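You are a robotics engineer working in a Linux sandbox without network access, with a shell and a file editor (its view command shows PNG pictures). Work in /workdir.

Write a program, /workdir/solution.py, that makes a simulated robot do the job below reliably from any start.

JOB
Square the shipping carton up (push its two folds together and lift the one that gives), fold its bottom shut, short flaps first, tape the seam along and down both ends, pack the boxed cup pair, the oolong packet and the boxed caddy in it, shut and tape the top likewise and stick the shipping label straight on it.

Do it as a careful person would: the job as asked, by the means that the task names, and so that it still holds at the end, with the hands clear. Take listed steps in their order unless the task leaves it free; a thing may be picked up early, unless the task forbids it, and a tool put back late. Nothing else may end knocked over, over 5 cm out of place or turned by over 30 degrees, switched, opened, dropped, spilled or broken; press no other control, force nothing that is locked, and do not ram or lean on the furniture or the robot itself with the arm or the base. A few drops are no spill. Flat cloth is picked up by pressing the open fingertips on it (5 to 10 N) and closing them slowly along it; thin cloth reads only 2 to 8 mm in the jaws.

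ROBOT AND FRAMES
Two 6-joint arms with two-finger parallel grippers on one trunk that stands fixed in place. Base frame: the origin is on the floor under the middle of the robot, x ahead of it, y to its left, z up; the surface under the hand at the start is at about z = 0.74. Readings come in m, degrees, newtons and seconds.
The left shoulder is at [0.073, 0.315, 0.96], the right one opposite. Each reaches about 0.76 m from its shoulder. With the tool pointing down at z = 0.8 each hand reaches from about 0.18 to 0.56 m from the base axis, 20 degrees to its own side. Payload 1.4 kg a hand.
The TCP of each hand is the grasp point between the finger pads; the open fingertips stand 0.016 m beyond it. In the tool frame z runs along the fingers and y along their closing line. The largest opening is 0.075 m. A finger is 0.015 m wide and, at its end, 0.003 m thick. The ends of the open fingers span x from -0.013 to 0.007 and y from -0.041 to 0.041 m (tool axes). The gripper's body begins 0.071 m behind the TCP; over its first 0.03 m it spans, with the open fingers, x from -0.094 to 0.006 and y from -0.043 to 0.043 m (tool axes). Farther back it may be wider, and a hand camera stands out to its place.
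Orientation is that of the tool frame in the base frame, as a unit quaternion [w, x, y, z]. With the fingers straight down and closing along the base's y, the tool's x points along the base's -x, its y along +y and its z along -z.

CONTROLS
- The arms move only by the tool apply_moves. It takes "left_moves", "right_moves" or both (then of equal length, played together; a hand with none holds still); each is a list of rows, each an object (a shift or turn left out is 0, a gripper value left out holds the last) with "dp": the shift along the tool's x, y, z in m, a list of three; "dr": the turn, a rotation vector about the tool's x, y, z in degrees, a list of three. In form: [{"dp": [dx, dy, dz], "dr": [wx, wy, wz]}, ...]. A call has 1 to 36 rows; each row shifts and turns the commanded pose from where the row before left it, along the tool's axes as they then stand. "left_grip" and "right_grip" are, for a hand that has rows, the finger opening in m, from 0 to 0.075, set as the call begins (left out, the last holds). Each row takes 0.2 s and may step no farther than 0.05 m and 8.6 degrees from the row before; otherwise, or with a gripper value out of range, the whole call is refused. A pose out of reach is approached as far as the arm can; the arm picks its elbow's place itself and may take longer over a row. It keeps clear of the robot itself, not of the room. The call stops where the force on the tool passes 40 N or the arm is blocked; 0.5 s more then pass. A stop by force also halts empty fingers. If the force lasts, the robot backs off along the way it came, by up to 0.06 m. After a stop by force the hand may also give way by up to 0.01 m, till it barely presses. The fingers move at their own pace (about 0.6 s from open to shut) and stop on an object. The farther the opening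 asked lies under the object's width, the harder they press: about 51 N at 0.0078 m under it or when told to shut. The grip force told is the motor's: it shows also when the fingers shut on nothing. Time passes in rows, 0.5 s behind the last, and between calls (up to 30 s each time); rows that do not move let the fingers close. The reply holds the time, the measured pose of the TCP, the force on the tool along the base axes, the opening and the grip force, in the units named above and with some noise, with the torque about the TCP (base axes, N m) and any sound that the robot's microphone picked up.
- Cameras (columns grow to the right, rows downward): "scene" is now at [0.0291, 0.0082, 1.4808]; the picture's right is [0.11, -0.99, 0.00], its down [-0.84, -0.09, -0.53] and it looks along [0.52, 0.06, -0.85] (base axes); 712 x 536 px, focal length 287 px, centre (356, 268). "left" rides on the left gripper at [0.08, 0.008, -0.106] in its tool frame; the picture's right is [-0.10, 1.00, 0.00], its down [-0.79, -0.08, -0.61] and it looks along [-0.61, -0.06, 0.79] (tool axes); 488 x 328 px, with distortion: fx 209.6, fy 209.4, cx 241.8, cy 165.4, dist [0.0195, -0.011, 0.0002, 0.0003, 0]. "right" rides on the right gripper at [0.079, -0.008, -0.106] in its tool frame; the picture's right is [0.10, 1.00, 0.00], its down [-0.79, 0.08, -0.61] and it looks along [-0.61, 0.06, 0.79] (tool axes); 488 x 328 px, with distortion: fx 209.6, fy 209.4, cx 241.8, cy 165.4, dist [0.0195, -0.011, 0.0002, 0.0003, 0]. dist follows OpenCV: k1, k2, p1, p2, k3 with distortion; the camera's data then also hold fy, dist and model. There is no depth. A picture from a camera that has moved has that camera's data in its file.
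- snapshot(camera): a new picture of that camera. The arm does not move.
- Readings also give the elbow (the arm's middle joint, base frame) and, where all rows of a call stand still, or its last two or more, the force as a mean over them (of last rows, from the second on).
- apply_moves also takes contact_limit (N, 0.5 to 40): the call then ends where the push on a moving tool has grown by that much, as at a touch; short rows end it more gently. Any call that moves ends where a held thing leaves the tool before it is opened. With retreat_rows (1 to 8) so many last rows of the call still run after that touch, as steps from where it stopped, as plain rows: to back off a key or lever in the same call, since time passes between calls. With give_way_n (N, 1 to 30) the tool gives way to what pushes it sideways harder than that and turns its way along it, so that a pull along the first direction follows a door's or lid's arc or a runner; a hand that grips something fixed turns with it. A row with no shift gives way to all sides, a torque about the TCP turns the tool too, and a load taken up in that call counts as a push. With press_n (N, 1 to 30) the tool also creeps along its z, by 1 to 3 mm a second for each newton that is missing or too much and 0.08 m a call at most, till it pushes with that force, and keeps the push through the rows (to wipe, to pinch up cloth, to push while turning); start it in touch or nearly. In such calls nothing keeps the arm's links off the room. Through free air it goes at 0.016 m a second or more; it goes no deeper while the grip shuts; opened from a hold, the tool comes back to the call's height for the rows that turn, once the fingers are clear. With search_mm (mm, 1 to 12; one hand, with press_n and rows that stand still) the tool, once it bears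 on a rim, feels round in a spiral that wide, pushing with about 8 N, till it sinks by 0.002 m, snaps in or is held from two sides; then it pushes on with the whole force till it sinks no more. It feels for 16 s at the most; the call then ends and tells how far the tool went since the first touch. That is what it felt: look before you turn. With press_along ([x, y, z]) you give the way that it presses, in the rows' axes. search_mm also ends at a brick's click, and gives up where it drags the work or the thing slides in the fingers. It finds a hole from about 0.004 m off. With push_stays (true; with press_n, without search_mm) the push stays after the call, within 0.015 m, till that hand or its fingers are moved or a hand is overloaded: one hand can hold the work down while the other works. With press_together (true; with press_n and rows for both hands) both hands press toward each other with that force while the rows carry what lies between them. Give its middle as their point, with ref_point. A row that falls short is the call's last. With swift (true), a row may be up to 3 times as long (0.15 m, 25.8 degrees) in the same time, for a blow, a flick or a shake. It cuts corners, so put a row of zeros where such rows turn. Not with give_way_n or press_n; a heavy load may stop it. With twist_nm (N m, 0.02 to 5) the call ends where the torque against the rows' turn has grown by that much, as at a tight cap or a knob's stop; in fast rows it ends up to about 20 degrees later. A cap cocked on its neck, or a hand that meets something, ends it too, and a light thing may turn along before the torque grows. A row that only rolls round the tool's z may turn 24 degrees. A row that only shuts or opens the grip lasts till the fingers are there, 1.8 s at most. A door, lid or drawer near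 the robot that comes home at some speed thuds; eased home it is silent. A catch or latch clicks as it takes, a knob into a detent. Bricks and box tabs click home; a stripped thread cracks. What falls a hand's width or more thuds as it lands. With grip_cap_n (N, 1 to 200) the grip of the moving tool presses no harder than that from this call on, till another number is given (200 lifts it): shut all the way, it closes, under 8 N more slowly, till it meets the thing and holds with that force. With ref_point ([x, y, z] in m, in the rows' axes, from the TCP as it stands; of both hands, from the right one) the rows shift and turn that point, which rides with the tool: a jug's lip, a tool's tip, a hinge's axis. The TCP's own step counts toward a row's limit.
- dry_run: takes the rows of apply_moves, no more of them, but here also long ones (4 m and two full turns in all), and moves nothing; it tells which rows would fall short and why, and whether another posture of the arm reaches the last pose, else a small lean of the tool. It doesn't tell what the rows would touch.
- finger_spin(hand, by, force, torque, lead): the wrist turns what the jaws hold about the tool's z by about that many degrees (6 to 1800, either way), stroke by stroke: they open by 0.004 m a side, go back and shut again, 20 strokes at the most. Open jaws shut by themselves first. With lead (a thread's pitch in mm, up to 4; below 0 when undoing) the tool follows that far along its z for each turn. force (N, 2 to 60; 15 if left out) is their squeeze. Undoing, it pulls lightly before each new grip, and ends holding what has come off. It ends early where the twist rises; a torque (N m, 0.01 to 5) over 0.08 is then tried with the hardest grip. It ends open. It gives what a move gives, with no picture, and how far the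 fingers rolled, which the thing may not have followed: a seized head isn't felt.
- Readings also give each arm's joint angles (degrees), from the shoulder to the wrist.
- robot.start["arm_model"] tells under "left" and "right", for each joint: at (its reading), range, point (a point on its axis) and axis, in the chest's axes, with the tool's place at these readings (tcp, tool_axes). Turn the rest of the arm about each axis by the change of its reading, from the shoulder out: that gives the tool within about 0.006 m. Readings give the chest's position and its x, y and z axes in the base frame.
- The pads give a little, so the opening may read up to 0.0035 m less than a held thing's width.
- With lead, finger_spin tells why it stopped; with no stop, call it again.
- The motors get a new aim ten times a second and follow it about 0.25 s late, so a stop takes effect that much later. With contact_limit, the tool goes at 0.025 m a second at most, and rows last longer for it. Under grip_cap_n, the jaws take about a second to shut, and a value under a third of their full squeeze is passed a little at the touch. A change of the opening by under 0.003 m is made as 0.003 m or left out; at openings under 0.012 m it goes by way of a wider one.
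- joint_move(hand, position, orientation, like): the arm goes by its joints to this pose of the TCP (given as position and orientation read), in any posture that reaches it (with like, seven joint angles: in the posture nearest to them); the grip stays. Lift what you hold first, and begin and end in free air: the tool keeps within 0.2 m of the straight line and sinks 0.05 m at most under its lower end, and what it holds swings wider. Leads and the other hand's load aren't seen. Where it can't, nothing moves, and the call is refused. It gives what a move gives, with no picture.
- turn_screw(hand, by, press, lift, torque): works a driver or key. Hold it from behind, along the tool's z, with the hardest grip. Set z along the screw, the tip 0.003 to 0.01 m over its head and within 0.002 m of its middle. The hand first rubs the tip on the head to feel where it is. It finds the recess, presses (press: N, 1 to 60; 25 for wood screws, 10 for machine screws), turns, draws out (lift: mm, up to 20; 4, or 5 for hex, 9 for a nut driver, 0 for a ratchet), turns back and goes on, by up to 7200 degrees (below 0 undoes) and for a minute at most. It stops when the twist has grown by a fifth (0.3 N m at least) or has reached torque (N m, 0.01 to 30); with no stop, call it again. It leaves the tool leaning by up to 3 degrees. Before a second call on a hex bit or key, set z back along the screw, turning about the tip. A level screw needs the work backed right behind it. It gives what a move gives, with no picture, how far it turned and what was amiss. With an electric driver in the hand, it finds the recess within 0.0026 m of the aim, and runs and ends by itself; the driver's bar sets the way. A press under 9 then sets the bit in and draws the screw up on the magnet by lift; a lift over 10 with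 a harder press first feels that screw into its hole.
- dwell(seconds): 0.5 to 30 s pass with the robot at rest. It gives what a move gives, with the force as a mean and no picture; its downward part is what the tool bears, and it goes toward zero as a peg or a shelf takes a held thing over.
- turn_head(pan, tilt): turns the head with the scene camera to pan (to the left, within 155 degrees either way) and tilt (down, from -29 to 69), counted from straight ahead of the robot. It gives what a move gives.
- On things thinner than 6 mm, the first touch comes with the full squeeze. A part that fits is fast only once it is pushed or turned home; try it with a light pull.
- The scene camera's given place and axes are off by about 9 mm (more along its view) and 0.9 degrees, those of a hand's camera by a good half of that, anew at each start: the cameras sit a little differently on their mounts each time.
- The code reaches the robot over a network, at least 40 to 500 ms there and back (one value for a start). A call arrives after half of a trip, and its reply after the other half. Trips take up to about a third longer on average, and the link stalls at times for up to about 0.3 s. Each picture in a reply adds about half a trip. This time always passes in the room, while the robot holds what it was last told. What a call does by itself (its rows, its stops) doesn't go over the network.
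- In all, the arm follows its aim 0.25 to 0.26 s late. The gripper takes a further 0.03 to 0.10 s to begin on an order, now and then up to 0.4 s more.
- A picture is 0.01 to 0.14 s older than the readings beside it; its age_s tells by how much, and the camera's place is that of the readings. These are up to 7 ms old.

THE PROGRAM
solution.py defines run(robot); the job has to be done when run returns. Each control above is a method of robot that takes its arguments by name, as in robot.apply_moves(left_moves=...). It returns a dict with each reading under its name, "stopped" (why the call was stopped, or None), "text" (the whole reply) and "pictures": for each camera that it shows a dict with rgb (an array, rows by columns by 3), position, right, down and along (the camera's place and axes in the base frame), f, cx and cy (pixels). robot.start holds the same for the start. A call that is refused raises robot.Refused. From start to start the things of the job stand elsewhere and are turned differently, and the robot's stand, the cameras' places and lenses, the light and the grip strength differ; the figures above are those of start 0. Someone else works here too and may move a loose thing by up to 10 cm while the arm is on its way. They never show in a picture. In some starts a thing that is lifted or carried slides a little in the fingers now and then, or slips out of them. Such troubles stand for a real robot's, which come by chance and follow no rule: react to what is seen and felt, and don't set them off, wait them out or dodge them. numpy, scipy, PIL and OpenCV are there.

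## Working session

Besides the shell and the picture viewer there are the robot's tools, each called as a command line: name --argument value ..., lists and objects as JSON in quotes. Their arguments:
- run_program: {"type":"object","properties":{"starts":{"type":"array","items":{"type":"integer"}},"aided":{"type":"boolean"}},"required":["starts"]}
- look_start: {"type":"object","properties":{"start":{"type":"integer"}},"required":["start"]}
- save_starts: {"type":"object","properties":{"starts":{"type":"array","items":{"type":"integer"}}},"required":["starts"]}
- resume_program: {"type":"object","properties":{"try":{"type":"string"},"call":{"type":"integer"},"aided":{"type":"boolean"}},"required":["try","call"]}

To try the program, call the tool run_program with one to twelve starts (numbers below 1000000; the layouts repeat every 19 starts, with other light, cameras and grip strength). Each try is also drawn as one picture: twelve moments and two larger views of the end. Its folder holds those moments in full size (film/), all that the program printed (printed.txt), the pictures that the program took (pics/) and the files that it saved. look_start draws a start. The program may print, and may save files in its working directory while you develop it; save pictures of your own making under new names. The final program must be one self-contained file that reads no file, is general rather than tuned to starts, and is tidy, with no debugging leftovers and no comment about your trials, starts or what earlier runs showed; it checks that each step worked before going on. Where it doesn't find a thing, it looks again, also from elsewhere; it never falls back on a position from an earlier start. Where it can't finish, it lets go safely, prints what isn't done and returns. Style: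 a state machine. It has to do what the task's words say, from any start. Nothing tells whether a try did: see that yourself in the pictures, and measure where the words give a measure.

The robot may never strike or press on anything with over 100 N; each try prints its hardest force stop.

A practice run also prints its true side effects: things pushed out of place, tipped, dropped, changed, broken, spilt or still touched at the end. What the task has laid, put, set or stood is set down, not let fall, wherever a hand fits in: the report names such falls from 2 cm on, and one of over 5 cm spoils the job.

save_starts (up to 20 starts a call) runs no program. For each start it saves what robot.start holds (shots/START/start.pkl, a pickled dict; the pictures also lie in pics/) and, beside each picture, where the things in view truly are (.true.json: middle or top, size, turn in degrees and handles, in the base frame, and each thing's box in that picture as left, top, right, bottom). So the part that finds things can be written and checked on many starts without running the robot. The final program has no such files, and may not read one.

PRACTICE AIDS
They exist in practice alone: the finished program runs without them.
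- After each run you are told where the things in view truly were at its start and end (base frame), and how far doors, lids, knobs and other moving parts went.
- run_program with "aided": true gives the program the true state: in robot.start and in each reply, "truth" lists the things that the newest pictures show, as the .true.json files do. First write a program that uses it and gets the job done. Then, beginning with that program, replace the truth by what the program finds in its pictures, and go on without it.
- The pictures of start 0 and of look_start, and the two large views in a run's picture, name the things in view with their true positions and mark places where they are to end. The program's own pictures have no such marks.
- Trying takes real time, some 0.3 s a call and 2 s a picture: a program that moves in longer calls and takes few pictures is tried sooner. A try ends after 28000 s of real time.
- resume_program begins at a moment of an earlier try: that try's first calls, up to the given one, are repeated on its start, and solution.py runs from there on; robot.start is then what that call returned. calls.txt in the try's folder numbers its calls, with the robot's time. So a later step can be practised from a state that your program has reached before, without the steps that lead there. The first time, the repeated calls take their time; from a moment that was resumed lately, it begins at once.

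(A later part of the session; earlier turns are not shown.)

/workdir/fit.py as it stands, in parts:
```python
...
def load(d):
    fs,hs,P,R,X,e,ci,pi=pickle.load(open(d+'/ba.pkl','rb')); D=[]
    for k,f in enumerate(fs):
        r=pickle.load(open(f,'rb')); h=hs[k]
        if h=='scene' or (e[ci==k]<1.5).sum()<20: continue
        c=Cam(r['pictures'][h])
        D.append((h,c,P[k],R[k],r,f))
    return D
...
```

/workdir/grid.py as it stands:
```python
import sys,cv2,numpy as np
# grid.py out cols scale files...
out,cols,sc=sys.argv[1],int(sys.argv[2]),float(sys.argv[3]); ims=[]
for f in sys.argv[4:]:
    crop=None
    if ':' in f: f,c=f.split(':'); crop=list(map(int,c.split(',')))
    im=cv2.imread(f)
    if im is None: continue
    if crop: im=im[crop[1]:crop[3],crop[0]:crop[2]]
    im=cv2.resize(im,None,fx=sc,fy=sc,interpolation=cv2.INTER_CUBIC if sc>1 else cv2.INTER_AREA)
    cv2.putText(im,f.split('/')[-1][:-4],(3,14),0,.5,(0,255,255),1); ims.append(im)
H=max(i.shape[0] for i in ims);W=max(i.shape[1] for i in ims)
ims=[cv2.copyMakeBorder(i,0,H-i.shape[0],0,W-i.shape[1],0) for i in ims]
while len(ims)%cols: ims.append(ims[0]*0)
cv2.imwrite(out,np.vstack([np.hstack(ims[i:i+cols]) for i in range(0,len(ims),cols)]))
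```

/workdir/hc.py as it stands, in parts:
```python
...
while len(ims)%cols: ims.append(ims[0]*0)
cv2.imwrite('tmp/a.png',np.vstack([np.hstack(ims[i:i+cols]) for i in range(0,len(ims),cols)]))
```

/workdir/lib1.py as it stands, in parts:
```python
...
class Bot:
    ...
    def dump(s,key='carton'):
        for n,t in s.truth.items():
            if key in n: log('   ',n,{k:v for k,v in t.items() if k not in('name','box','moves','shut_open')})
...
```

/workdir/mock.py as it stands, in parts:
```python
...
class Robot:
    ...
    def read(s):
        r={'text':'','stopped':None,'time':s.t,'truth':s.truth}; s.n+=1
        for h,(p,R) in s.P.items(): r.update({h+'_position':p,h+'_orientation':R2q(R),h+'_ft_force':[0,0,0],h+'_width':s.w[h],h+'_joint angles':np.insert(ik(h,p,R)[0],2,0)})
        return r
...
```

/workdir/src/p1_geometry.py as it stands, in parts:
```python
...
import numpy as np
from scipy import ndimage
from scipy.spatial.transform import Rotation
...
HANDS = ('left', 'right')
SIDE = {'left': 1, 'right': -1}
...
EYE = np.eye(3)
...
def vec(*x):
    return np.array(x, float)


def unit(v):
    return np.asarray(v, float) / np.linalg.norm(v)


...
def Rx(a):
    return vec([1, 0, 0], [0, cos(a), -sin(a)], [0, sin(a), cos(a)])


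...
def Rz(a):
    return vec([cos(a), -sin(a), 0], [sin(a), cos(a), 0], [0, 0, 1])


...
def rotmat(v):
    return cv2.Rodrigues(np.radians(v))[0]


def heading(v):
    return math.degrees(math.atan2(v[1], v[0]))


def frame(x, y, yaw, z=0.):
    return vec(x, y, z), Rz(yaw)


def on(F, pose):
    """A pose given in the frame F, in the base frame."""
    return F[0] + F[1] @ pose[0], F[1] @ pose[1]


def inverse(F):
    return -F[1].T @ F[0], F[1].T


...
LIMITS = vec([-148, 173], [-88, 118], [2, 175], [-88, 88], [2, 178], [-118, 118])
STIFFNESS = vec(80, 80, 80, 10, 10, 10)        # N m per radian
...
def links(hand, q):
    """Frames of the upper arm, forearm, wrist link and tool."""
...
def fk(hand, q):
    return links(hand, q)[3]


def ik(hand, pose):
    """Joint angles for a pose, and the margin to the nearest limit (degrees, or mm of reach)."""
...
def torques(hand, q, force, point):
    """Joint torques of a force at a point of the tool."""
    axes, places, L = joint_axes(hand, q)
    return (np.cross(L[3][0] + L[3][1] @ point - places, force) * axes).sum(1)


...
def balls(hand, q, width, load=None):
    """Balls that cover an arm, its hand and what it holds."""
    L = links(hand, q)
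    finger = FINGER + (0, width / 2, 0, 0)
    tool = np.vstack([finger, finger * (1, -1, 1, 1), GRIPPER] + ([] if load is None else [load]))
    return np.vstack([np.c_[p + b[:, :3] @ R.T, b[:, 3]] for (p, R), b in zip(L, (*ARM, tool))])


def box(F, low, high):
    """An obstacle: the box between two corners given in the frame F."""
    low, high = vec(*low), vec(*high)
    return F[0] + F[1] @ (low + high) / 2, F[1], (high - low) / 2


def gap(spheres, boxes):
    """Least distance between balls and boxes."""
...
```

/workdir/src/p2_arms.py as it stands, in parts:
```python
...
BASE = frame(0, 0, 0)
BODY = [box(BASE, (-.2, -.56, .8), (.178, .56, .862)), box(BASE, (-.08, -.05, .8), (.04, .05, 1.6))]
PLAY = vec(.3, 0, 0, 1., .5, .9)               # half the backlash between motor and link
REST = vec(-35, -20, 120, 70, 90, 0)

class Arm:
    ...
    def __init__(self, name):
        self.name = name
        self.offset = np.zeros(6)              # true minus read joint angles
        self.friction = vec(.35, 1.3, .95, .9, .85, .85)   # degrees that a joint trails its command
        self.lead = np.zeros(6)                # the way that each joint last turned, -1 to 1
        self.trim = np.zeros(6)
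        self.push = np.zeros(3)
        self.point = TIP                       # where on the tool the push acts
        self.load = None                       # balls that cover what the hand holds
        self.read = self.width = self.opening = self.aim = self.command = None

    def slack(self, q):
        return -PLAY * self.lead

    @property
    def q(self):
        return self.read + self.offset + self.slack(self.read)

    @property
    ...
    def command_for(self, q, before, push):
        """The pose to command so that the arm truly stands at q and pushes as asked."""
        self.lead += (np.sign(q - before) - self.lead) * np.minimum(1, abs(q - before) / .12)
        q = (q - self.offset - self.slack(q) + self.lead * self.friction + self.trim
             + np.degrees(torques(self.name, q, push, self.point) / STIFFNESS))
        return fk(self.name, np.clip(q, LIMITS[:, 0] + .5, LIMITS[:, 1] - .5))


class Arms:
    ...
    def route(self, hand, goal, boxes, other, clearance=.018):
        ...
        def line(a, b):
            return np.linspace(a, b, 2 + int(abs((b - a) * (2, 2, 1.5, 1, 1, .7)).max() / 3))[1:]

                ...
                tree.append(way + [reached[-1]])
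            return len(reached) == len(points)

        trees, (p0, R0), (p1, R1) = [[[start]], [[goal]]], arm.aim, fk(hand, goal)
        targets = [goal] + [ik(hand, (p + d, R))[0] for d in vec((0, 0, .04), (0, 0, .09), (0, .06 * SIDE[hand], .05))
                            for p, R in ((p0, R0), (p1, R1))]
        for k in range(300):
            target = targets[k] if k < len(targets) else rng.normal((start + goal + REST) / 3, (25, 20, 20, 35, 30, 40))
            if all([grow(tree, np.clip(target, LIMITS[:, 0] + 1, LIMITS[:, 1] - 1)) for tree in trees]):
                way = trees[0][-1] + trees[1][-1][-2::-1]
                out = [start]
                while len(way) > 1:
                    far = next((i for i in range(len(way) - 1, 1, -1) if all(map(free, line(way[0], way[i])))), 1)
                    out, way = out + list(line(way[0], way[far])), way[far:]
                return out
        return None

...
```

```bash
cd /workdir; cat > src/p3_calib.py <<'EOF'

# ---------------------------------------------------------------- cameras and calibration


def camera_pose(picture):
    u, _, vt = np.linalg.svd(np.column_stack([picture['right'], picture['down'], picture['along']]))
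    return vec(*picture['position']), u @ vt


def looking(eye, target, roll=0, lift=18):
    """A camera pose that has the target so many degrees above the picture's middle."""
    d = unit(target - eye)
    right = unit(np.cross(d, (0, 0, 1)))
    return eye, np.column_stack([right, np.cross(d, right), d]) @ Rz(roll) @ Rx(-lift)


class View:
    """A picture with the pose and lens of its camera."""

    def __init__(self, name, picture, pose):
        self.name, self.rgb, self.pose = name, picture['rgb'], pose
        self.focal, self.centre = vec(picture['f'], picture.get('fy', picture['f'])), vec(picture['cx'], picture['cy'])
        self.k1, self.k2 = picture.get('dist', (0, 0))[:2]

    def stretch(self, x):
        r2 = np.minimum((x * x).sum(-1, keepdims=True), 3)
        return 1 + r2 * (self.k1 + self.k2 * r2)

    def depth(self, points):
        return (points - self.pose[0]) @ self.pose[1][:, 2]

    def pixels(self, points):
        c = (points - self.pose[0]) @ self.pose[1]
        x = c[..., :2] / np.maximum(c[..., 2:], .01)
        return x * self.stretch(x) * self.focal + self.centre

    def plane(self, pixels):
        """Where the rays of pixels pass the plane 1 m before the camera, in its axes."""
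        x = (pixels - self.centre) / self.focal
        x = x / self.stretch(x / self.stretch(x))
        return np.concatenate([x, np.ones_like(x[..., :1])], -1)

    def at_height(self, pixels, z):
        d = self.plane(pixels) @ self.pose[1].T
        return self.pose[0] + d * (z - self.pose[0][2]) / d[..., 2:]


def near_zone(focus):
    """Obstacles that fence in the space in which an arm can move before the table is mapped."""
    return [box(BASE, (-1, -1, 0), (1, 1, .865))] + [box(frame(0, 0, heading(focus) + a), (.5, -1, 0), (1, 1, 1.04))
                                                     for a in (-15, 10)]


def calibration_poses(hand, mount, focus, count):
    """Safe and much different postures in which the hand's camera sees the focus, as a tour."""
    rng, found, fence = np.random.default_rng(1), [], near_zone(focus)
    for _ in range(6000):
        eye = rng.uniform((.15, -.25, .9), (.45, .4, 1.25)) * (1, SIDE[hand], 1)
        pose = on(looking(eye, focus + rng.normal(0, .05, 3), rng.uniform(-110, 110), 14), inverse(mount))
        q, margin = ik(hand, pose)
        if margin > 10 and q[1] > -45 and 35 < q[4] < 145:
            spheres = balls(hand, q, 0)
            if min(gap(spheres, fence), gap(spheres[5:], BODY) - .02, (spheres[:, 1] * SIDE[hand]).min() + .12) > .015:
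                found.append(q)
    found, chosen = np.array(found), [REST]
    for _ in range(count):
        spread = np.linalg.norm((found[:, None] - chosen) * (2, 1.5, 1.5, 1, 1, .7), axis=2).min(1)
        chosen.append(found[spread.argmax()])
    tour = [chosen.pop(0)]
    while chosen:
        tour.append(chosen.pop(min(range(len(chosen)), key=lambda i: abs(chosen[i] - tour[-1]).max())))
    return [fk(hand, q) for q in tour[1:]]


def features(view):
    """Rays and descriptors of the marked points in a picture."""
    grey = cv2.resize(cv2.cvtColor(view.rgb, cv2.COLOR_RGB2GRAY), None, fx=2, fy=2, interpolation=cv2.INTER_CUBIC)
    keys, marks = cv2.SIFT_create(3000, contrastThreshold=.02).detectAndCompute(grey, 255 - 255 * cv2.resize(
        view.hidden.astype(np.uint8), grey.shape[::-1], interpolation=cv2.INTER_NEAREST))
    return view.plane((cv2.KeyPoint_convert(keys) + .25) / 2 - .5), np.sqrt(marks / marks.sum(1, keepdims=True))


def matches(a, b, seen_a, seen_b):
    """Pairs of features that show the same point in two views."""
    likeness = seen_a[1] @ seen_b[1].T
    i, j = np.arange(len(likeness)), likeness.argmax(1)
    best, mutual = likeness[i, j], likeness.argmax(0)[j] == i
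    likeness[i, j] = 0
    keep = mutual & (1 - best < .64 * (1 - likeness.max(1)))
    i, j = i[keep], j[keep]
    ra, rb, base = seen_a[0][i] @ a.pose[1].T, seen_b[0][j] @ b.pose[1].T, b.pose[0] - a.pose[0]
    normal = np.cross(ra, rb)
    size = np.linalg.norm(normal, axis=1) + 1e-9
    far = [(np.cross(base, r) * normal).sum(1) / size ** 2 for r in (ra, rb)]
    keep = (abs(normal @ base) / size < .05) & (np.minimum(*far) > .05) & (np.maximum(*far) < 1.5)
    i, j = i[keep], j[keep]
    if len(i) >= 10:
        _, keep = cv2.findEssentialMat(seen_a[0][i, :2], seen_b[0][j, :2], EYE, cv2.RANSAC, .999, 1.2 / 210)
        if keep is not None and keep.sum() >= 10:
            return zip(i[keep[:, 0] > 0], j[keep[:, 0] > 0])
    return []


def tracks(views):
    """For every sighting of a point that three views or more show: the view, the point and the ray."""
    seen, parent, groups = [features(v) for v in views], {}, {}

    def root(k, i):
        key = k, *np.round(seen[k][0][i], 4)
        while parent.setdefault(key, key) != key:
            key = parent[key]
        return key

    for a, b in itertools.combinations(range(len(views)), 2):
        for i, j in matches(views[a], views[b], seen[a], seen[b]):
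            parent[root(a, i)] = root(b, j)
    for key in parent:
        top = key
        while parent[top] != top:
            top = parent[top]
        groups.setdefault(top, []).append(key)
    groups = [g for g in groups.values() if len({key[0] for key in g}) == len(g) >= 3]
    table = np.array([(n, *key) for n, g in enumerate(groups) for key in g]).reshape(-1, 5)
    return table[:, 1].astype(int), table[:, 0].astype(int), table[:, 2:]


def adjust(views, sightings, poses_of, spread):
    """Bundle adjustment: the values x (0 +- spread) for which the camera poses poses_of(x) explain all sightings.

    Also gives the points, and for every sighting how many pixels it is off.
    """
    view, point, rays = sightings
    count, x = point.max() + 1, np.zeros(len(spread))
    focal = np.array([v.focal[0] for v in views])[view, None]

    def stacked(x):
        return [np.array(part) for part in zip(*poses_of(x))]

    def total(values, index, size):
        out = np.zeros((size,) + values.shape[1:])
        np.add.at(out, index, values)
        return out

    P, R = stacked(x)
    d = np.einsum('nij,nj->ni', R[view], rays / np.linalg.norm(rays, axis=1, keepdims=True))
    across = EYE - d[:, :, None] * d[:, None]
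    X = np.linalg.solve(total(across, point, count) + 1e-6 * EYE, total(across @ P[view, :, None], point, count))[..., 0]
    for k in range(24):
        P, R = stacked(x)
        if k % 8 == 0:
            B = np.array([np.c_[p - P, Rotation.from_matrix(r @ R.transpose(0, 2, 1)).as_rotvec()].ravel() / 1e-4
                          for p, r in map(stacked, x + 1e-4 * np.eye(len(x)))]).T
        v = X[point] - P[view]
        c = np.einsum('nji,nj->ni', R[view], v)
        z = np.maximum(c[:, 2:], .03)
        r = (c[:, :2] / z - rays[:, :2]) * focal
        off = np.linalg.norm(r, axis=1, keepdims=True)
        w = (c[:, 2:] > .03) / np.sqrt(1 + (off / max(.5, 20 * .7 ** k)) ** 2) / .6
        JX = np.concatenate([np.eye(2) / z[:, None], -(c[:, :2] / z ** 2)[..., None]], 2) * (focal * w)[..., None]
        JX = JX @ R[view].transpose(0, 2, 1)
        JC, r = np.concatenate([-JX, np.cross(JX, v[:, None])], 2), (r * w)[..., None]
        JXt, JCt = JX.transpose(0, 2, 1), JC.transpose(0, 2, 1)
        Vi, gx = np.linalg.inv(total(JXt @ JX, point, count) + 100 * EYE), total(JXt @ r, point, count)
        W = total(JCt @ JX, point * len(views) + view, count * len(views)).reshape(count, -1, 3)
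        S = block_diag(*total(JCt @ JC, view, len(views))) - np.tensordot(W @ Vi, W, ((0, 2), (0, 2)))
        g = total(JCt @ r, view, len(views)).ravel() - (W @ Vi @ gx).sum(0)[:, 0]
        dx = np.linalg.solve(B.T @ S @ B + np.diag(spread ** -2.), -B.T @ g - x / spread ** 2)
        x, X = x + dx, X - (Vi @ (gx + ((B @ dx) @ W)[..., None]))[..., 0]
    return x, X, off[:, 0]
EOF
sed -i 's/^from scipy import ndimage/from scipy import ndimage\nfrom scipy.linalg import block_diag/' src/p1_geometry.py
cat > load.py <<'EOF'
import glob,pickle,time,sys,os,json
for f in sorted(glob.glob('/workdir/src/p[0-9]*.py')): exec(compile(open(f).read(),f,'exec'))
np.set_printoptions(precision=3,suppress=True,linewidth=190)
EOF
cat > cal1.py <<'EOF'
exec(open('/workdir/load.py').read())
def loadcal(d):
    out,mount=pickle.load(open(d+'/cal.pkl','rb')); V=[]
    for o in out[:-1]:
        h=o['cam']; v=View(h,o['pic'],camera_pose(o['pic'])); m=np.zeros(v.rgb.shape[:2],np.uint8); v.o=o
        if h!='scene':
            cv2.fillPoly(m,[np.array([[70,328],[80,230],[170,135],[320,135],[410,230],[420,328]])],1)
            v.read=ik(h,on(v.pose,inverse(mount[h])))[0]
        v.hidden=m>0; V.append(v)
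    if not os.path.exists(d+'/tr.pkl'):
        t=time.time(); pickle.dump(tracks(V),open(d+'/tr.pkl','wb')); print('tracks',time.time()-t)
    return V,mount,pickle.load(open(d+'/tr.pkl','rb'))
def nudged(P,x): return on(P,(x[:3]/1000,rotmat(x[3:6])))
if __name__=='__main__':
  for d in sys.argv[1:]:
    V,mount,S=loadcal(d)
    def poses(x):
        o=[nudged(V[0].pose,x[:6])]
        for k,v in enumerate(V[1:]):
            y=x[6+12*(v.name=='right'):][:12]
            o.append(on(fk(v.name,v.read+y[:6]+x[30+6*k:][:6]),nudged(mount[v.name],y[6:])))
        return o
    sp=np.r_[7,7,10,.7,.7,.7,np.tile([1.5]*6+[3.5]*3+[.4]*3,2),np.tile([.3,.3,.3,.8,.5,.8],len(V)-1)]
    t=time.time(); x,X,e=adjust(V,S,poses,sp); print(d,len(X),len(e),np.median(e),time.time()-t)
    print(np.round(x[:6],1),(e[S[0]==0]<1).sum()); print(np.round(x[6:30].reshape(2,-1),1))
    pickle.dump((x,X,e,[(v.name,v.read,v.o['lead'],v.o['cmd'],x[30+6*k:][:6],(e[S[0]==k+1]<1).sum()) for k,v in enumerate(V[1:])]),open(d+'/ba1.pkl','wb'))
EOF
python3 cal1.py runs/061*
```

```text
tracks 5.963972330093384
runs/061_start13 859 4950 0.27357322314289745 1.0894088745117188
[  3.  -14.6   5.5  -0.2  -0.6  -0.8] 270
[[-3.2 -0.1  0.2 -0.1 -2.4  5.  -0.9  0.1 -1.2  0.2  0.  -0.4]
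 [ 2.  -0.5  0.3 -5.8 -0.4 -3.2  1.6  4.4  4.6  0.1  0.5  0. ]]
tracks 5.570257902145386
runs/061_start4 653 4807 0.26055530920350095 1.0113353729248047
[ 2.9 -7.2  1.8 -0.5 -0.4 -0.9] 73
[[-1.2  1.   0.1  1.2  0.2 -3.2  0.4  0.6  7.1  0.4  0.   0.3]
 [ 1.   0.7 -0.  -1.5 -0.6  0.3 -2.7  3.5  4.6 -0.6 -0.1  0. ]]
tracks 7.033926963806152
runs/061_start7 1240 6483 0.24593113047366147 1.1389782428741455
[ 1.4  2.4 -8.2 -0.5  0.5  1.2] 266
[[ 0.9 -0.2  0.4 -0.2  0.9  1.6  3.8  0.9 -1.4 -0.1  0.1 -0.2]
 [-1.1  0.3  0.1  1.6 -1.6 -0.1 -1.5 -1.9 -3.  -0.5 -0.1 -0.1]]
tracks 6.496302127838135
runs/061_start8 983 5386 0.2596764104238245 0.9701523780822754
[ 4.8 -4.8  9.3 -0.4  0.5  0.2] 171
[[-0.5  0.3  0.3 -1.9 -3.4 -4.7 -4.7  3.8  3.9 -0.  -0.5  0.2]
 [-0.3  0.2  0.1 -0.   1.4  0.7 -3.4 -1.3 -3.8 -0.1 -0.1  0.1]]
```

```bash
cd /workdir; cat > cal2.py <<'EOF'
exec(open('/workdir/load.py').read())
import matplotlib; matplotlib.use('Agg'); import matplotlib.pyplot as plt
def grav(h,q):
    def U(q):
        L=links(h,q); m=0
        for (p,R),(mass,c) in zip(L,((1.2,(0,0,.132)),(1.,(-.055,0,.12)),(.7,(.02,0,.055)),(.9,(-.04,0,-.10)))): m+=mass*9.81*(p+R@vec(*c))[2]
        return m
    return -np.array([(U(q+np.eye(6)[j]*.01)-U(q))/np.radians(.01) for j in range(6)])
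if __name__=='__main__':
    fig,ax=plt.subplots(2,6,figsize=(20,8))
    for d,mk in zip(sys.argv[1:],'o^sxv+'):
        x,X,e,D=pickle.load(open(d+'/ba1.pkl','rb'))
        for h in HANDS:
            E=[t for t in D if t[0]==h and t[5]>25]
            g=np.array([grav(h,t[1]) for t in E]); L=np.array([t[2] for t in E]); z=np.array([t[4] for t in E]); c=np.array([t[3]-t[1] for t in E])
            print(d[-7:],h[0],len(E),'play',np.round([np.polyfit(L[:,j],z[:,j],1)[0] for j in range(6)],2),'fric',np.round([np.polyfit(L[:,j],c[:,j],1)[0] for j in range(6)],2),'bias',np.round([np.polyfit(L[:,j],c[:,j],1)[1] for j in range(6)],2))
            for j in range(6):
                gx=g[:,j] if j else np.array([t[1][0] for t in E])
                ax[0,j].scatter(gx,z[:,j],c=L[:,j],cmap='coolwarm',marker=mk,vmin=-1,vmax=1,s=14); ax[1,j].scatter(gx,c[:,j],c=L[:,j],cmap='coolwarm',marker=mk,vmin=-1,vmax=1,s=14)
    plt.tight_layout(); plt.savefig('tmp/a.png',dpi=80)
EOF
python3 cal2.py runs/061*
```

```text
Traceback (most recent call last):
  File "/workdir/cal2.py", line 2, in <module>
    import matplotlib; matplotlib.use('Agg'); import matplotlib.pyplot as plt
    ^^^^^^^^^^^^^^^^^
ModuleNotFoundError: No module named 'matplotlib'
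```

View /workdir/tmp/a.png

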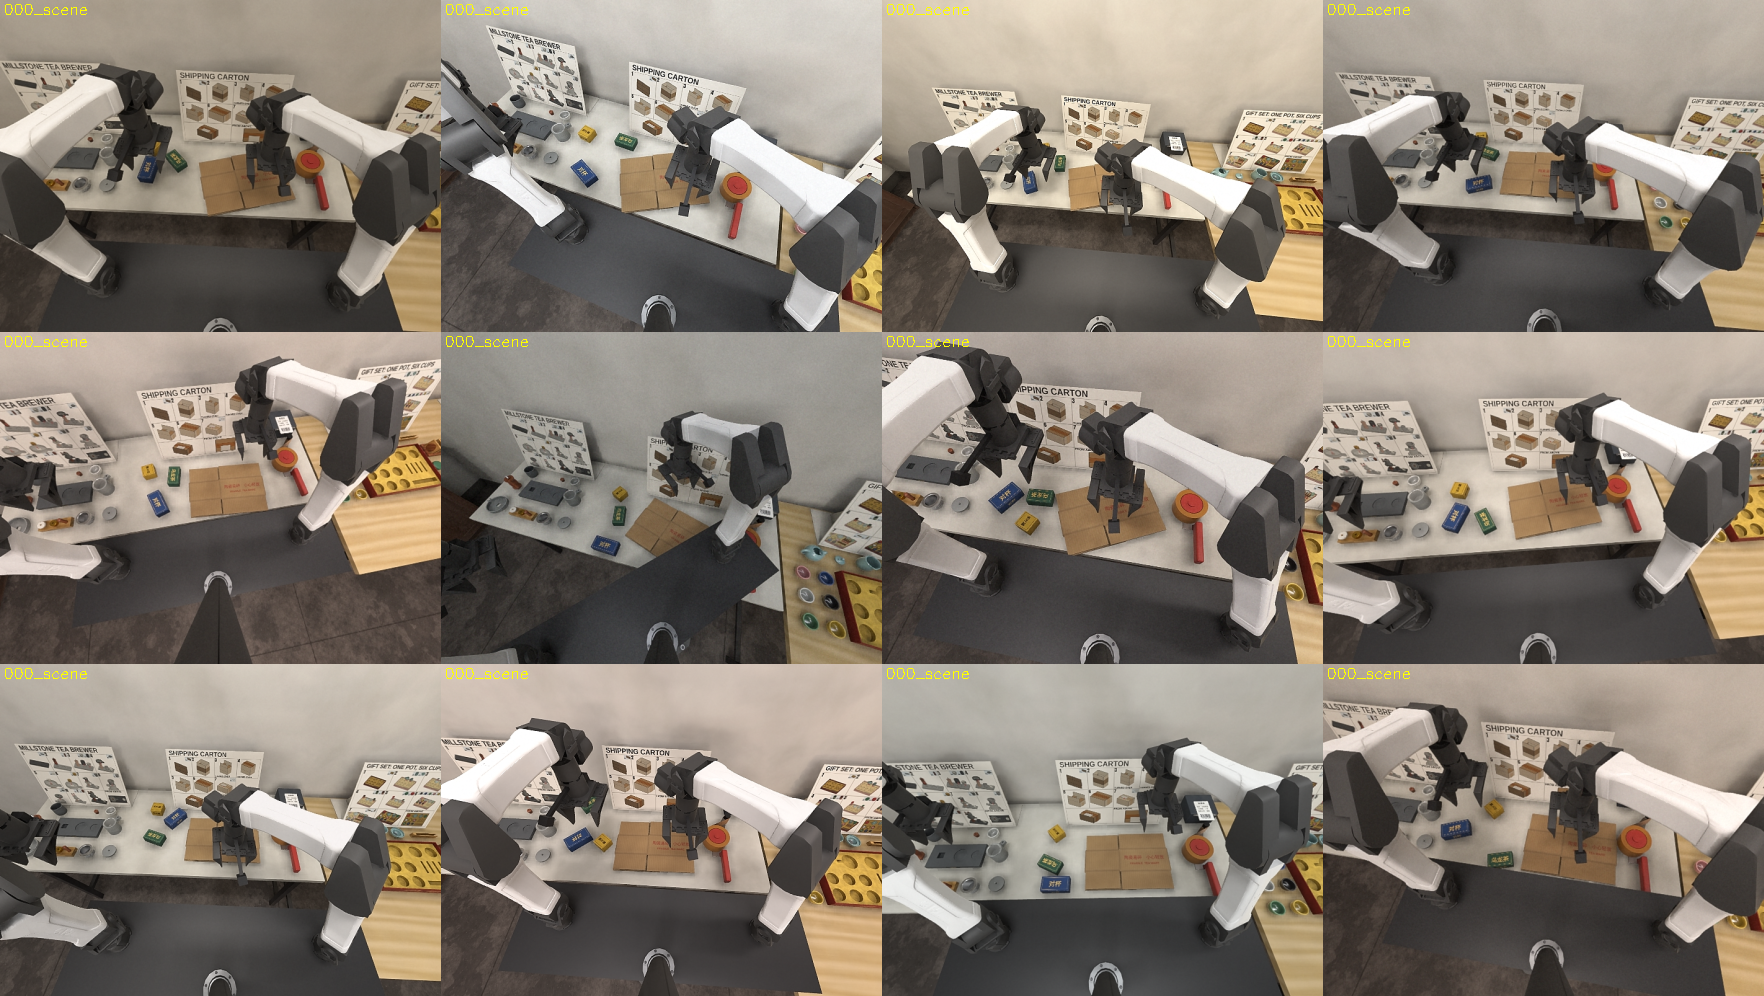

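```bash
cd /workdir; python3 - <<'P'
s=open('cal2.py').read()
s=s.replace("import matplotlib; matplotlib.use('Agg'); import matplotlib.pyplot as plt",'''class Ax:
    def __init__(s): s.p=[]
    def scatter(s,x,y,c,**k): s.p+=list(zip(x,y,c))
    def img(s,W=250,H=260):
        im=np.full((H,W,3),255,np.uint8); p=np.array(s.p); lo=p.min(0); hi=p.max(0); m=max(abs(lo[1]),abs(hi[1]))
        X=lambda x:int(8+(x-lo[0])/(hi[0]-lo[0])*(W-16)); Y=lambda y:int(H/2-y/m*(H/2-14))
        cv2.line(im,(0,Y(0)),(W,Y(0)),(200,200,200)); cv2.line(im,(X(0),0),(X(0),H),(200,200,200)); cv2.rectangle(im,(0,0),(W-1,H-1),(0,0,0))
        for x,y,c in p: cv2.circle(im,(X(x),Y(y)),2,(int(127-127*c),0,int(127+127*c)),-1)
        cv2.putText(im,'x %.1f..%.1f  y+-%.1f'%(lo[0],hi[0],m),(3,12),0,.4,(0,0,0)); return im''')
s=s.replace("fig,ax=plt.subplots(2,6,figsize=(20,8))","ax=np.array([[Ax() for j in range(6)] for i in range(2)])").replace("plt.tight_layout(); plt.savefig('tmp/a.png',dpi=80)","cv2.imwrite('tmp/a.png',np.vstack([np.hstack([a.img() for a in r]) for r in ax]))")
open('cal2.py','w').write(s)
P
rm tmp/a.png; python3 cal2.py runs/061*
```

```text
start13 l 16 play [-0.09 -0.01 -0.09 -0.02 -0.08 -0.11] fric [0.46 0.88 1.1  1.08 0.78 0.78] bias [ 0.23  0.06  0.   -0.07  0.16  0.26]Traceback (most recent call last):
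  File "/workdir/cal2.py", line 27, in <module>
    ax[0,j].scatter(gx,z[:,j],c=L[:,j],cmap='coolwarm',marker=mk,vmin=-1,vmax=1,s=14); ax[1,j].scatter(gx,c[:,j],c=L[:,j],cmap='coolwarm',marker=mk,vmin=-1,vmax=1,s=14)
    ~~~~~~~~~~~~~~~^^^^^^^^^^^^^^^^^^^^^^^^^^^^^^^^^^^^^^^^^^^^^^^^^^^^^^^^^^^^^^^^^^
TypeError: Ax.scatter() got multiple values for argument 's'
```

View /workdir/tmp/a.png

```text
The path /workdir/tmp/a.png does not exist. Please provide a valid path.
```

```bash
cd /workdir; sed -i 's/,s=14)/)/g' cal2.py; python3 cal2.py runs/061*
```

```text
start13 l 16 play [-0.09 -0.01 -0.09 -0.02 -0.08 -0.11] fric [0.46 0.88 1.1  1.08 0.78 0.78] bias [ 0.23  0.06  0.   -0.07  0.16  0.26]
start13 r 16 play [-0.11  0.02 -0.1  -0.06 -0.08 -0.19] fric [0.26 0.76 1.07 0.82 0.77 0.69] bias [-0.05  0.55 -0.71 -0.25 -0.14 -0.05]
_start4 l 16 play [-0.09  0.01  0.01 -0.01  0.    0.01] fric [0.48 0.76 0.93 0.77 1.07 0.58] bias [-0.08  0.01  0.16 -0.23  0.07 -0.04]
_start4 r 16 play [-0.09  0.06 -0.02 -0.08 -0.06 -0.09] fric [0.44 0.73 1.   0.83 1.1  0.88] bias [-0.06  0.23 -0.44  0.01  0.02 -0.  ]
_start7 l 16 play [-0.07  0.07 -0.01 -0.   -0.08 -0.03] fric [0.51 0.76 0.92 1.07 0.83 0.75] bias [-0.06  0.1  -0.03 -0.1  -0.12 -0.1 ]
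_start7 r 15 play [-0.15  0.02 -0.04 -0.14  0.11 -0.01] fric [0.51 0.41 0.92 0.54 0.85 0.5 ] bias [ 0.1   0.2  -0.77  1.   -0.39  0.39]
_start8 l 16 play [-0.1   0.03 -0.02  0.08 -0.06 -0.01] fric [0.39 0.64 0.91 0.63 1.08 0.87] bias [-0.25  0.04  0.07 -0.43 -0.12 -0.2 ]
_start8 r 12 play [-0.08  0.06 -0.02 -0.09 -0.04 -0.06] fric [0.41 0.89 1.01 1.07 0.99 0.69] bias [-0.21  0.2  -0.33  0.2  -0.28 -0.2 ]
```

View /workdir/tmp/a.png

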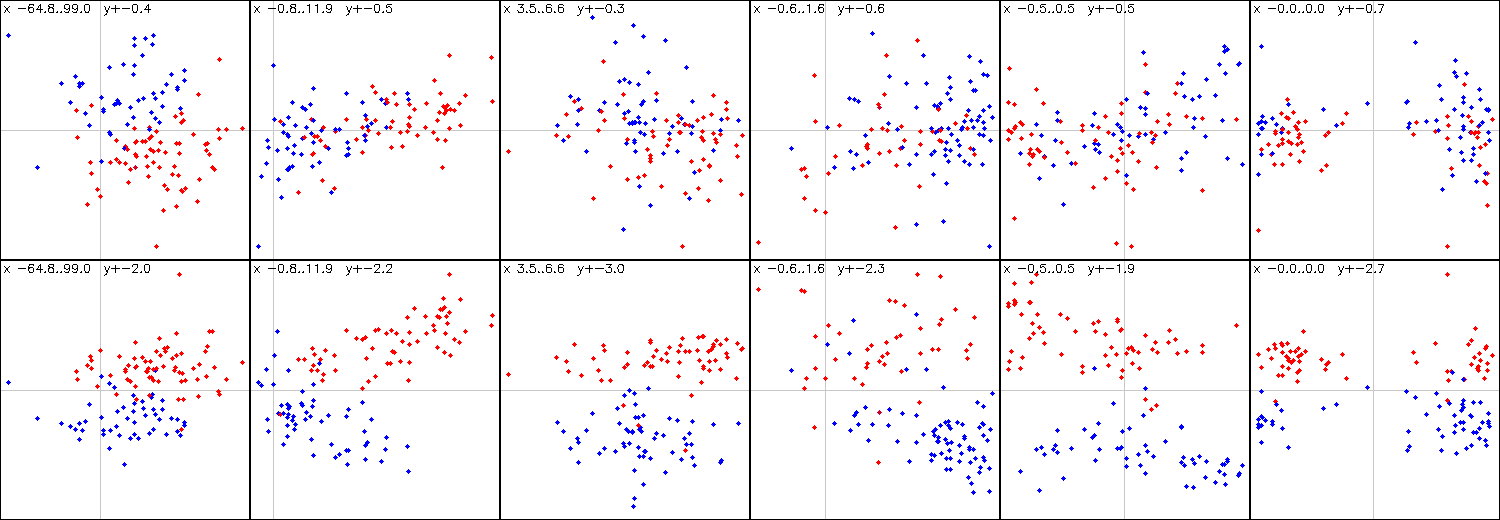

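```bash
cd /workdir; cat > cal3.py <<'EOF'
exec(open('/workdir/cal1.py').read().split("if __name__")[0])
exec('def grav'+open('/workdir/cal2.py').read().split('def grav')[1].split('if __name__')[0])
def old(d):
    L=pickle.load(open(d+'/log.pkl','rb')); out=[]; n={'left':0,'right':0}
    r=pickle.load(open(sorted(glob.glob(d+'/s[0-9]*.pkl'))[0],'rb')); out.append(dict(cam='scene',pic=r['pictures']['scene'],truth=r.get('truth')))
    for h,q0,qc,q,r in L:
        if r is None:
            r=pickle.load(open(d+'/%s%02d.pkl'%(h[0],n[h]),'rb')); n[h]+=1
            out.append(dict(cam=h,pic=r['pictures'][h],lead=np.sign(q-q0),cmd=qc,read=q))
    mount={h:on(inverse(fk(h,o['read'])),camera_pose(o['pic'])) for o in out[1:] for h in[o['cam']]}
    pickle.dump((out+[None],mount),open(d+'/cal.pkl','wb'))
for d in sys.argv[1:]:
    if not os.path.exists(d+'/cal.pkl'): old(d)
    V,mount,S=loadcal(d)
    for v in V[1:]: v.g=grav(v.name,v.read)
    N=30
    def poses(x):
        o=[nudged(V[0].pose,x[:6])]
        for k,v in enumerate(V[1:]):
            y=x[6+N*(v.name=='right'):][:N]
            o.append(on(fk(v.name,v.read+y[:6]+y[12:18]*v.o['lead']+y[18:24]*v.g+y[24:30]*np.tanh(v.g/.1)+x[6+2*N+6*k:][:6]),nudged(mount[v.name],y[6:12])))
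        return o
    sp=np.r_[7,7,10,.7,.7,.7,np.tile([2,1,1,3,3,3]+[3.5]*3+[.4]*3+[.5]*6+[.001,.1,.1,.5,.5,.001]+[.001,.3,.001,.5,.5,.001],2),np.tile([.15,.15,.15,.3,.3,.3],len(V)-1)]
    x,X,e=adjust(V,S,poses,sp); print(d,len(X),len(e),np.round(np.median(e),3),np.round(x[:6],1))
    for y in x[6:6+2*N].reshape(2,-1): print(' ',np.round(y[:6],1),'play',np.round(y[12:18],2),'sag',np.round(y[19:23],2),'side',np.round(y[[25,27,28]],2))
    print('  rest',x[6+2*N:].reshape(-1,6).std(0))
EOF
python3 cal3.py runs/007* runs/061*
```

```text
tracks 5.6661460399627686
runs/007_start17 707 3655 0.221 [ -3.5   0.8 -10.3  -0.6  -0.6   0.5]
  [-0.7  0.2  0.8  0.6  0.1  0.4] play [-0.23 -0.2  -0.11 -0.53 -0.29 -0.52] sag [0.02 0.04 0.59 0.1 ] side [ 0.02 -0.03  0.09]
  [ 0.4  0.   1.  -0.6  0.   2.3] play [-0.19 -0.01  0.05 -0.02 -0.32 -0.83] sag [0.03 0.03 0.34 0.09] side [0.   0.01 0.29]
  rest [0.074 0.069 0.058 0.299 0.149 0.327]
tracks 7.552026748657227
runs/007_start2 1125 5747 0.199 [ 0.  -6.9 17.   0.1 -0.3 -0.5]
  [-0.4  0.6 -0.2  1.2 -0.1 -1. ] play [-0.17 -0.09 -0.07 -0.16 -0.13 -0.25] sag [ 0.02 -0.01  0.17  0.02] side [0.06 0.21 0.09]
  [ 1.2  0.2 -0.3 -0.1  2.   0.9] play [-0.15 -0.03  0.03 -0.02 -0.12 -0.27] sag [ 0.04 -0.01  0.19  0.04] side [0.02 0.02 0.1 ]
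  rest [0.039 0.04  0.029 0.092 0.072 0.112]
runs/061_start13 859 4950 0.274 [  3.1 -15.4   5.1  -0.4  -0.7  -0.9]
  [-3.2 -0.2  0.4 -0.2 -2.3  5.4] play [-0.16 -0.08 -0.13 -0.12 -0.11 -0.15] sag [ 0.04 -0.    0.06 -0.05] side [0.02 0.01 0.19]
  [ 2.2 -0.5  0.3 -6.1 -0.4 -3.4] play [-0.14  0.02 -0.1  -0.06 -0.1  -0.18] sag [ 0.03 -0.    0.02  0.16] side [-0.04  0.06  0.02]
  rest [0.067 0.069 0.066 0.104 0.099 0.158]
runs/061_start4 653 4807 0.263 [ 3.1 -7.1  2.1 -0.7 -0.4 -0.9]
  [-1.2  0.7  0.1  1.   0.1 -3.4] play [-0.17 -0.08  0.02 -0.01 -0.07 -0.04] sag [0.06 0.01 0.22 0.07] side [0.06 0.12 0.16]
  [ 1.   0.5 -0.1 -1.7 -0.6  0.5] play [-0.2  -0.02  0.03 -0.03 -0.1  -0.1 ] sag [0.05 0.02 0.13 0.17] side [0.05 0.08 0.21]
  rest [0.02  0.033 0.021 0.048 0.046 0.046]
runs/061_start7 1240 6483 0.248 [ 0.4  1.7 -8.9 -0.6  0.6  1.1]
  [ 0.9 -0.6  0.2 -0.4  0.9  1.8] play [-0.17  0.02 -0.02  0.01 -0.11 -0.06] sag [0.04 0.03 0.2  0.14] side [ 0.3  -0.01  0.19]
  [-1.1  0.5  0.2  1.6 -1.5 -0.1] play [-0.2  -0.03 -0.05 -0.05  0.04 -0.01] sag [ 0.03 -0.04  0.34  0.07] side [-0.26  0.07  0.13]
  rest [0.035 0.048 0.038 0.079 0.053 0.06 ]
runs/061_start8 983 5386 0.261 [ 4.6 -5.3  8.5 -0.6  0.5  0.2]
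  [-0.4  0.2  0.4 -1.9 -3.5 -5. ] play [-0.16  0.    0.01  0.04 -0.11 -0.05] sag [ 0.02  0.    0.01 -0.04] side [0.15 0.04 0.12]
  [-0.3  0.1  0.2 -0.3  1.4  0.9] play [-0.17  0.06 -0.03 -0.05 -0.06 -0.05] sag [0.03 0.   0.23 0.2 ] side [0.01 0.08 0.19]
  rest [0.029 0.037 0.028 0.078 0.062 0.073]
```

```bash
cd /workdir; cat > cal4.py <<'EOF'
exec(open('/workdir/cal1.py').read().split("if __name__")[0])
exec('def grav'+open('/workdir/cal2.py').read().split('def grav')[1].split('if __name__')[0])
for d in sys.argv[1:]:
    V,mount,S=loadcal(d)
    for v in V[1:]: v.g=grav(v.name,v.read)
    N=18; print(d)
    for t0 in(100,1.2,.6,.3,.12):
        def poses(x):
            o=[nudged(V[0].pose,x[:6])]
            for k,v in enumerate(V[1:]):
                y=x[6+N*(v.name=='right'):][:N]
                o.append(on(fk(v.name,v.read+y[:6]+(y[12:18]+(.17,.1,.1,.15,.15,.15))*np.clip(-v.o['lead']+v.g/(t0*vec(1,4,4,1,1,1)),-1,1)+vec(0,.035,0,.12,.15,0)*v.g+x[6+2*N+6*k:][:6]),nudged(mount[v.name],y[6:12])))
            return o
        sp=np.r_[7,7,10,.7,.7,.7,np.tile([2,.7,.7,3,3,3]+[3.5]*3+[.4]*3+[.1,.1,.1,.4,.3,.4],2),np.tile([.1,.1,.1,.2,.2,.25],len(V)-1)]
        x,X,e=adjust(V,S,poses,sp)
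        print('  ',t0,np.round(((x/sp)**2).sum()),'rest',np.round(x[6+2*N:].reshape(-1,6).std(0),2),'play',np.round(x[6:6+2*N].reshape(2,-1)[:,12:].ravel(),2))
EOF
python3 cal4.py runs/007* runs/061_start{4,13}
```

```text
runs/007_start17
   100 183.0 rest [0.06 0.06 0.06 0.28 0.15 0.34] play [ 0.05  0.07 -0.02  0.4   0.14  0.38  0.03 -0.04 -0.11 -0.1   0.28  0.68]
   1.2 190.0 rest [0.06 0.07 0.06 0.29 0.14 0.34] play [ 0.04  0.06 -0.07  0.46  0.17  0.38  0.02 -0.   -0.1  -0.08  0.27  0.69]
   0.6 189.0 rest [0.06 0.07 0.06 0.3  0.14 0.34] play [ 0.04 -0.    0.01  0.49  0.18  0.38  0.01 -0.01  0.02 -0.07  0.28  0.69]
   0.3 196.0 rest [0.06 0.07 0.07 0.31 0.14 0.33] play [ 0.03 -0.    0.01  0.52  0.21  0.38  0.01 -0.01  0.02 -0.05  0.3   0.7 ]
   0.12 234.0 rest [0.06 0.07 0.08 0.37 0.16 0.33] play [ 0.03 -0.    0.02  0.25  0.22  0.38 -0.01 -0.01  0.02 -0.02  0.24  0.72]
runs/007_start2
   100 41.0 rest [0.03 0.04 0.03 0.1  0.08 0.11] play [ 0.    0.01 -0.04  0.11  0.01  0.11 -0.01 -0.05 -0.08 -0.09  0.    0.12]
   1.2 44.0 rest [0.03 0.05 0.03 0.11 0.07 0.12] play [ 0.    0.01 -0.05  0.13  0.01  0.12 -0.02  0.01 -0.09 -0.1  -0.    0.13]
   0.6 42.0 rest [0.03 0.05 0.03 0.11 0.07 0.12] play [ 0.    0.01 -0.01  0.12  0.02  0.12 -0.02  0.   -0.01 -0.1   0.01  0.13]
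   0.3 41.0 rest [0.03 0.05 0.03 0.1  0.06 0.12] play [ 0.    0.01 -0.01  0.13  0.03  0.12 -0.02  0.   -0.01 -0.09  0.02  0.13]
   0.12 42.0 rest [0.03 0.05 0.03 0.1  0.08 0.12] play [-0.    0.01 -0.01  0.15  0.04  0.13 -0.03  0.   -0.01 -0.09  0.    0.14]
runs/061_start4
   100 31.0 rest [0.01 0.02 0.02 0.04 0.05 0.06] play [ 0.02 -0.02 -0.08 -0.11 -0.04 -0.1   0.02 -0.06 -0.06 -0.1   0.03 -0.05]
   1.2 29.0 rest [0.01 0.02 0.02 0.05 0.05 0.06] play [ 0.02  0.01 -0.04 -0.08 -0.02 -0.1   0.02 -0.01 -0.04 -0.09  0.04 -0.05]
   0.6 29.0 rest [0.01 0.03 0.02 0.04 0.04 0.05] play [ 0.02  0.01  0.01 -0.09 -0.02 -0.1   0.02 -0.01  0.   -0.1   0.04 -0.04]
   0.3 29.0 rest [0.01 0.03 0.02 0.04 0.04 0.05] play [ 0.02  0.02  0.   -0.03 -0.   -0.1   0.02  0.01 -0.   -0.09  0.06 -0.04]
   0.12 29.0 rest [0.02 0.03 0.02 0.04 0.04 0.05] play [ 0.02  0.02  0.    0.02  0.01 -0.09  0.01  0.01 -0.   -0.07  0.05 -0.03]
runs/061_start13
   100 84.0 rest [0.05 0.05 0.05 0.09 0.09 0.17] play [-0.01 -0.03  0.02 -0.05 -0.01  0.   -0.02 -0.11 -0.03 -0.13 -0.05  0.04]
   1.2 83.0 rest [0.05 0.05 0.05 0.09 0.09 0.17] play [-0.01  0.01  0.05 -0.06  0.    0.01 -0.02 -0.08  0.04 -0.13 -0.04  0.04]
   0.6 82.0 rest [0.05 0.06 0.05 0.1  0.09 0.16] play [-0.01  0.02  0.01 -0.09  0.02 -0.   -0.01 -0.05  0.01 -0.19 -0.03  0.04]
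   0.3 81.0 rest [0.05 0.06 0.05 0.09 0.08 0.16] play [-0.01  0.03  0.   -0.09  0.05 -0.   -0.01 -0.01  0.   -0.21 -0.02  0.04]
   0.12 80.0 rest [0.05 0.06 0.05 0.09 0.08 0.15] play [-0.01  0.01  0.   -0.08  0.08  0.   -0.02 -0.01  0.   -0.1  -0.02  0.03]
```

```bash
cd /workdir; ls runs/061_start4/pics | tail -4; python3 grid.py tmp/a.png 2 1.1 $(for s in 4 7 8 13; do ls runs/061_start$s/pics/*scene.png | tail -1; done)
```

```text
090_right.json
090_right.png
094_scene.json
094_scene.png
```

View /workdir/tmp/a.png

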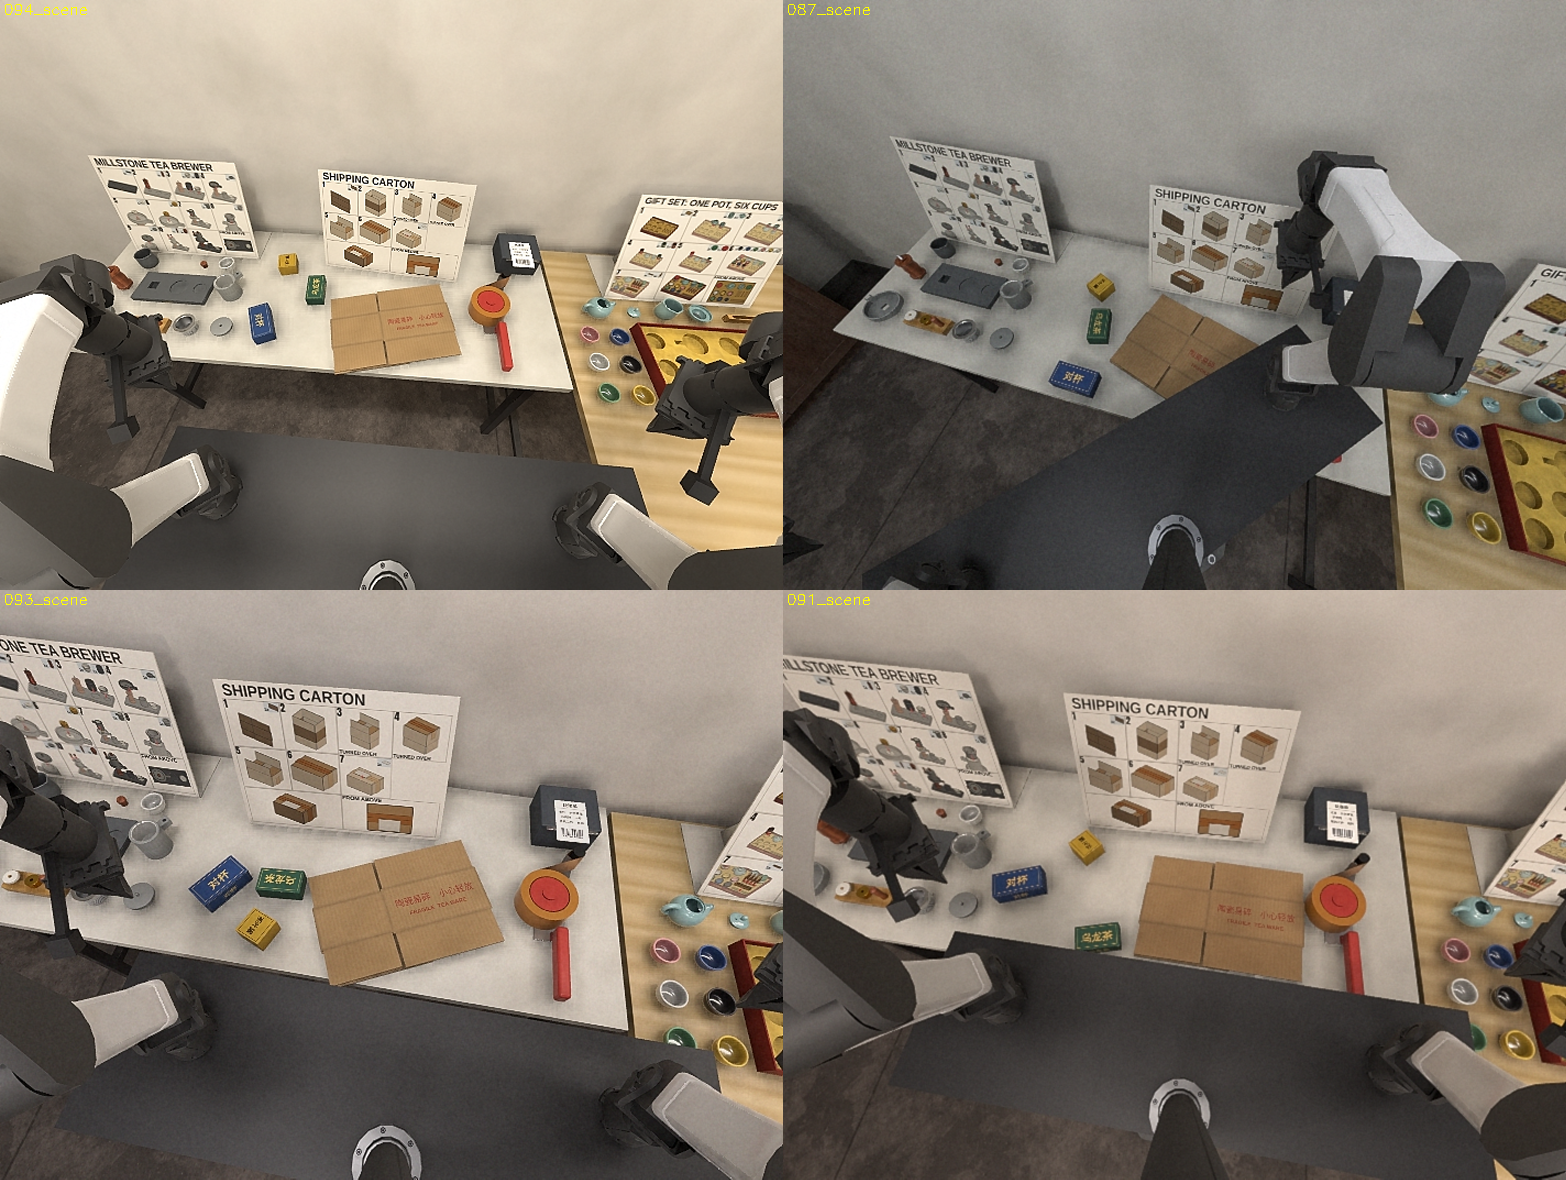

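```bash
cd /workdir; python3 - <<'P'
s=open('src/p2_arms.py').read()
s=s.replace("PLAY = vec(.3, 0, 0, 1., .5, .9)               # half the backlash between motor and link\n","SAG = vec(0, 1, 0, 1.6, 2, 0)                  # degrees that a link droops for each metre of lever\n")
s=s.replace("""        self.friction = vec""","""        self.backlash = vec(.17, .05, .05, .15, .15, .15)
        self.friction = vec""")
s=s.replace("""    def slack(self, q):
        return -PLAY * self.lead

    @property
    def q(self):
        return self.read + self.offset + self.slack(self.read)
""","""    def error(self, q):
        return self.offset - self.backlash * self.lead + SAG * torques(self.name, q, (0, 0, -1), (-.04, 0, -.13))

    @property
    def q(self):
        return self.read + self.error(self.read)
""")
s=s.replace("""(q - self.offset - self.slack(q) + self.lead * self.friction + self.trim
             + np.degrees(torques(self.name, q, push, self.point) / STIFFNESS))""","""(q - self.error(q) + self.lead * self.friction + self.trim
             + np.degrees(torques(self.name, q, push, self.point) / STIFFNESS))""")
s=s.replace("np.clip(target, LIMITS[:, 0] + 1, LIMITS[:, 1] - 1)","np.clip(target, np.maximum(LIMITS[:, 0] + 1, (-45, -45, 0, -90, 0, -180)), LIMITS[:, 1] - 1)")
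open('src/p2_arms.py','w').write(s)
P
cat > t.py <<'EOF'
exec(open('/workdir/cal1.py').read().split("if __name__")[0])
V,mount,S=loadcal('runs/061_start4'); x=pickle.load(open('runs/061_start4/ba1.pkl','rb'))[0]
v=V[0]; v.pose=nudged(v.pose,x[:6])
def draw(v,B,sc=1):
    im=cv2.resize(v.rgb[:,:,::-1],None,fx=sc,fy=sc)
    for b in B:
        d=v.depth(b[:3])
        if d>.03: cv2.circle(im,tuple((v.pixels(b[:3])*sc).astype(int)),int(sc*b[3]*v.focal[0]/d),(0,255,0),1)
    return im
S0=pickle.load(open('shots/4/start.pkl','rb')); v0=View('scene',S0['pictures']['scene'],v.pose)
B=np.vstack([balls(h,np.delete(S0[h+'_joint angles'],2)+x[6+12*(h=='right'):][:6],.075) for h in HANDS])
a=draw(v0,B,2)[380:900]
q=np.delete(S0['left_joint angles'],2); w=View('left',S0['pictures']['left'],on(fk('left',q),nudged(mount['left'],x[12:18])))
b=draw(w,balls('left',q,.075)[10:32],1)
w=V[5]; w.pose=on(fk('left',w.read),nudged(mount['left'],x[12:18])); c=draw(w,balls('left',w.read,0)[10:32],1)
bc=np.hstack([b,c]); bc=cv2.copyMakeBorder(bc,0,0,0,a.shape[1]-bc.shape[1],0)
cv2.imwrite('tmp/a.png',np.vstack([a,bc]))
EOF
python3 t.py
```

```text
(no output)
```

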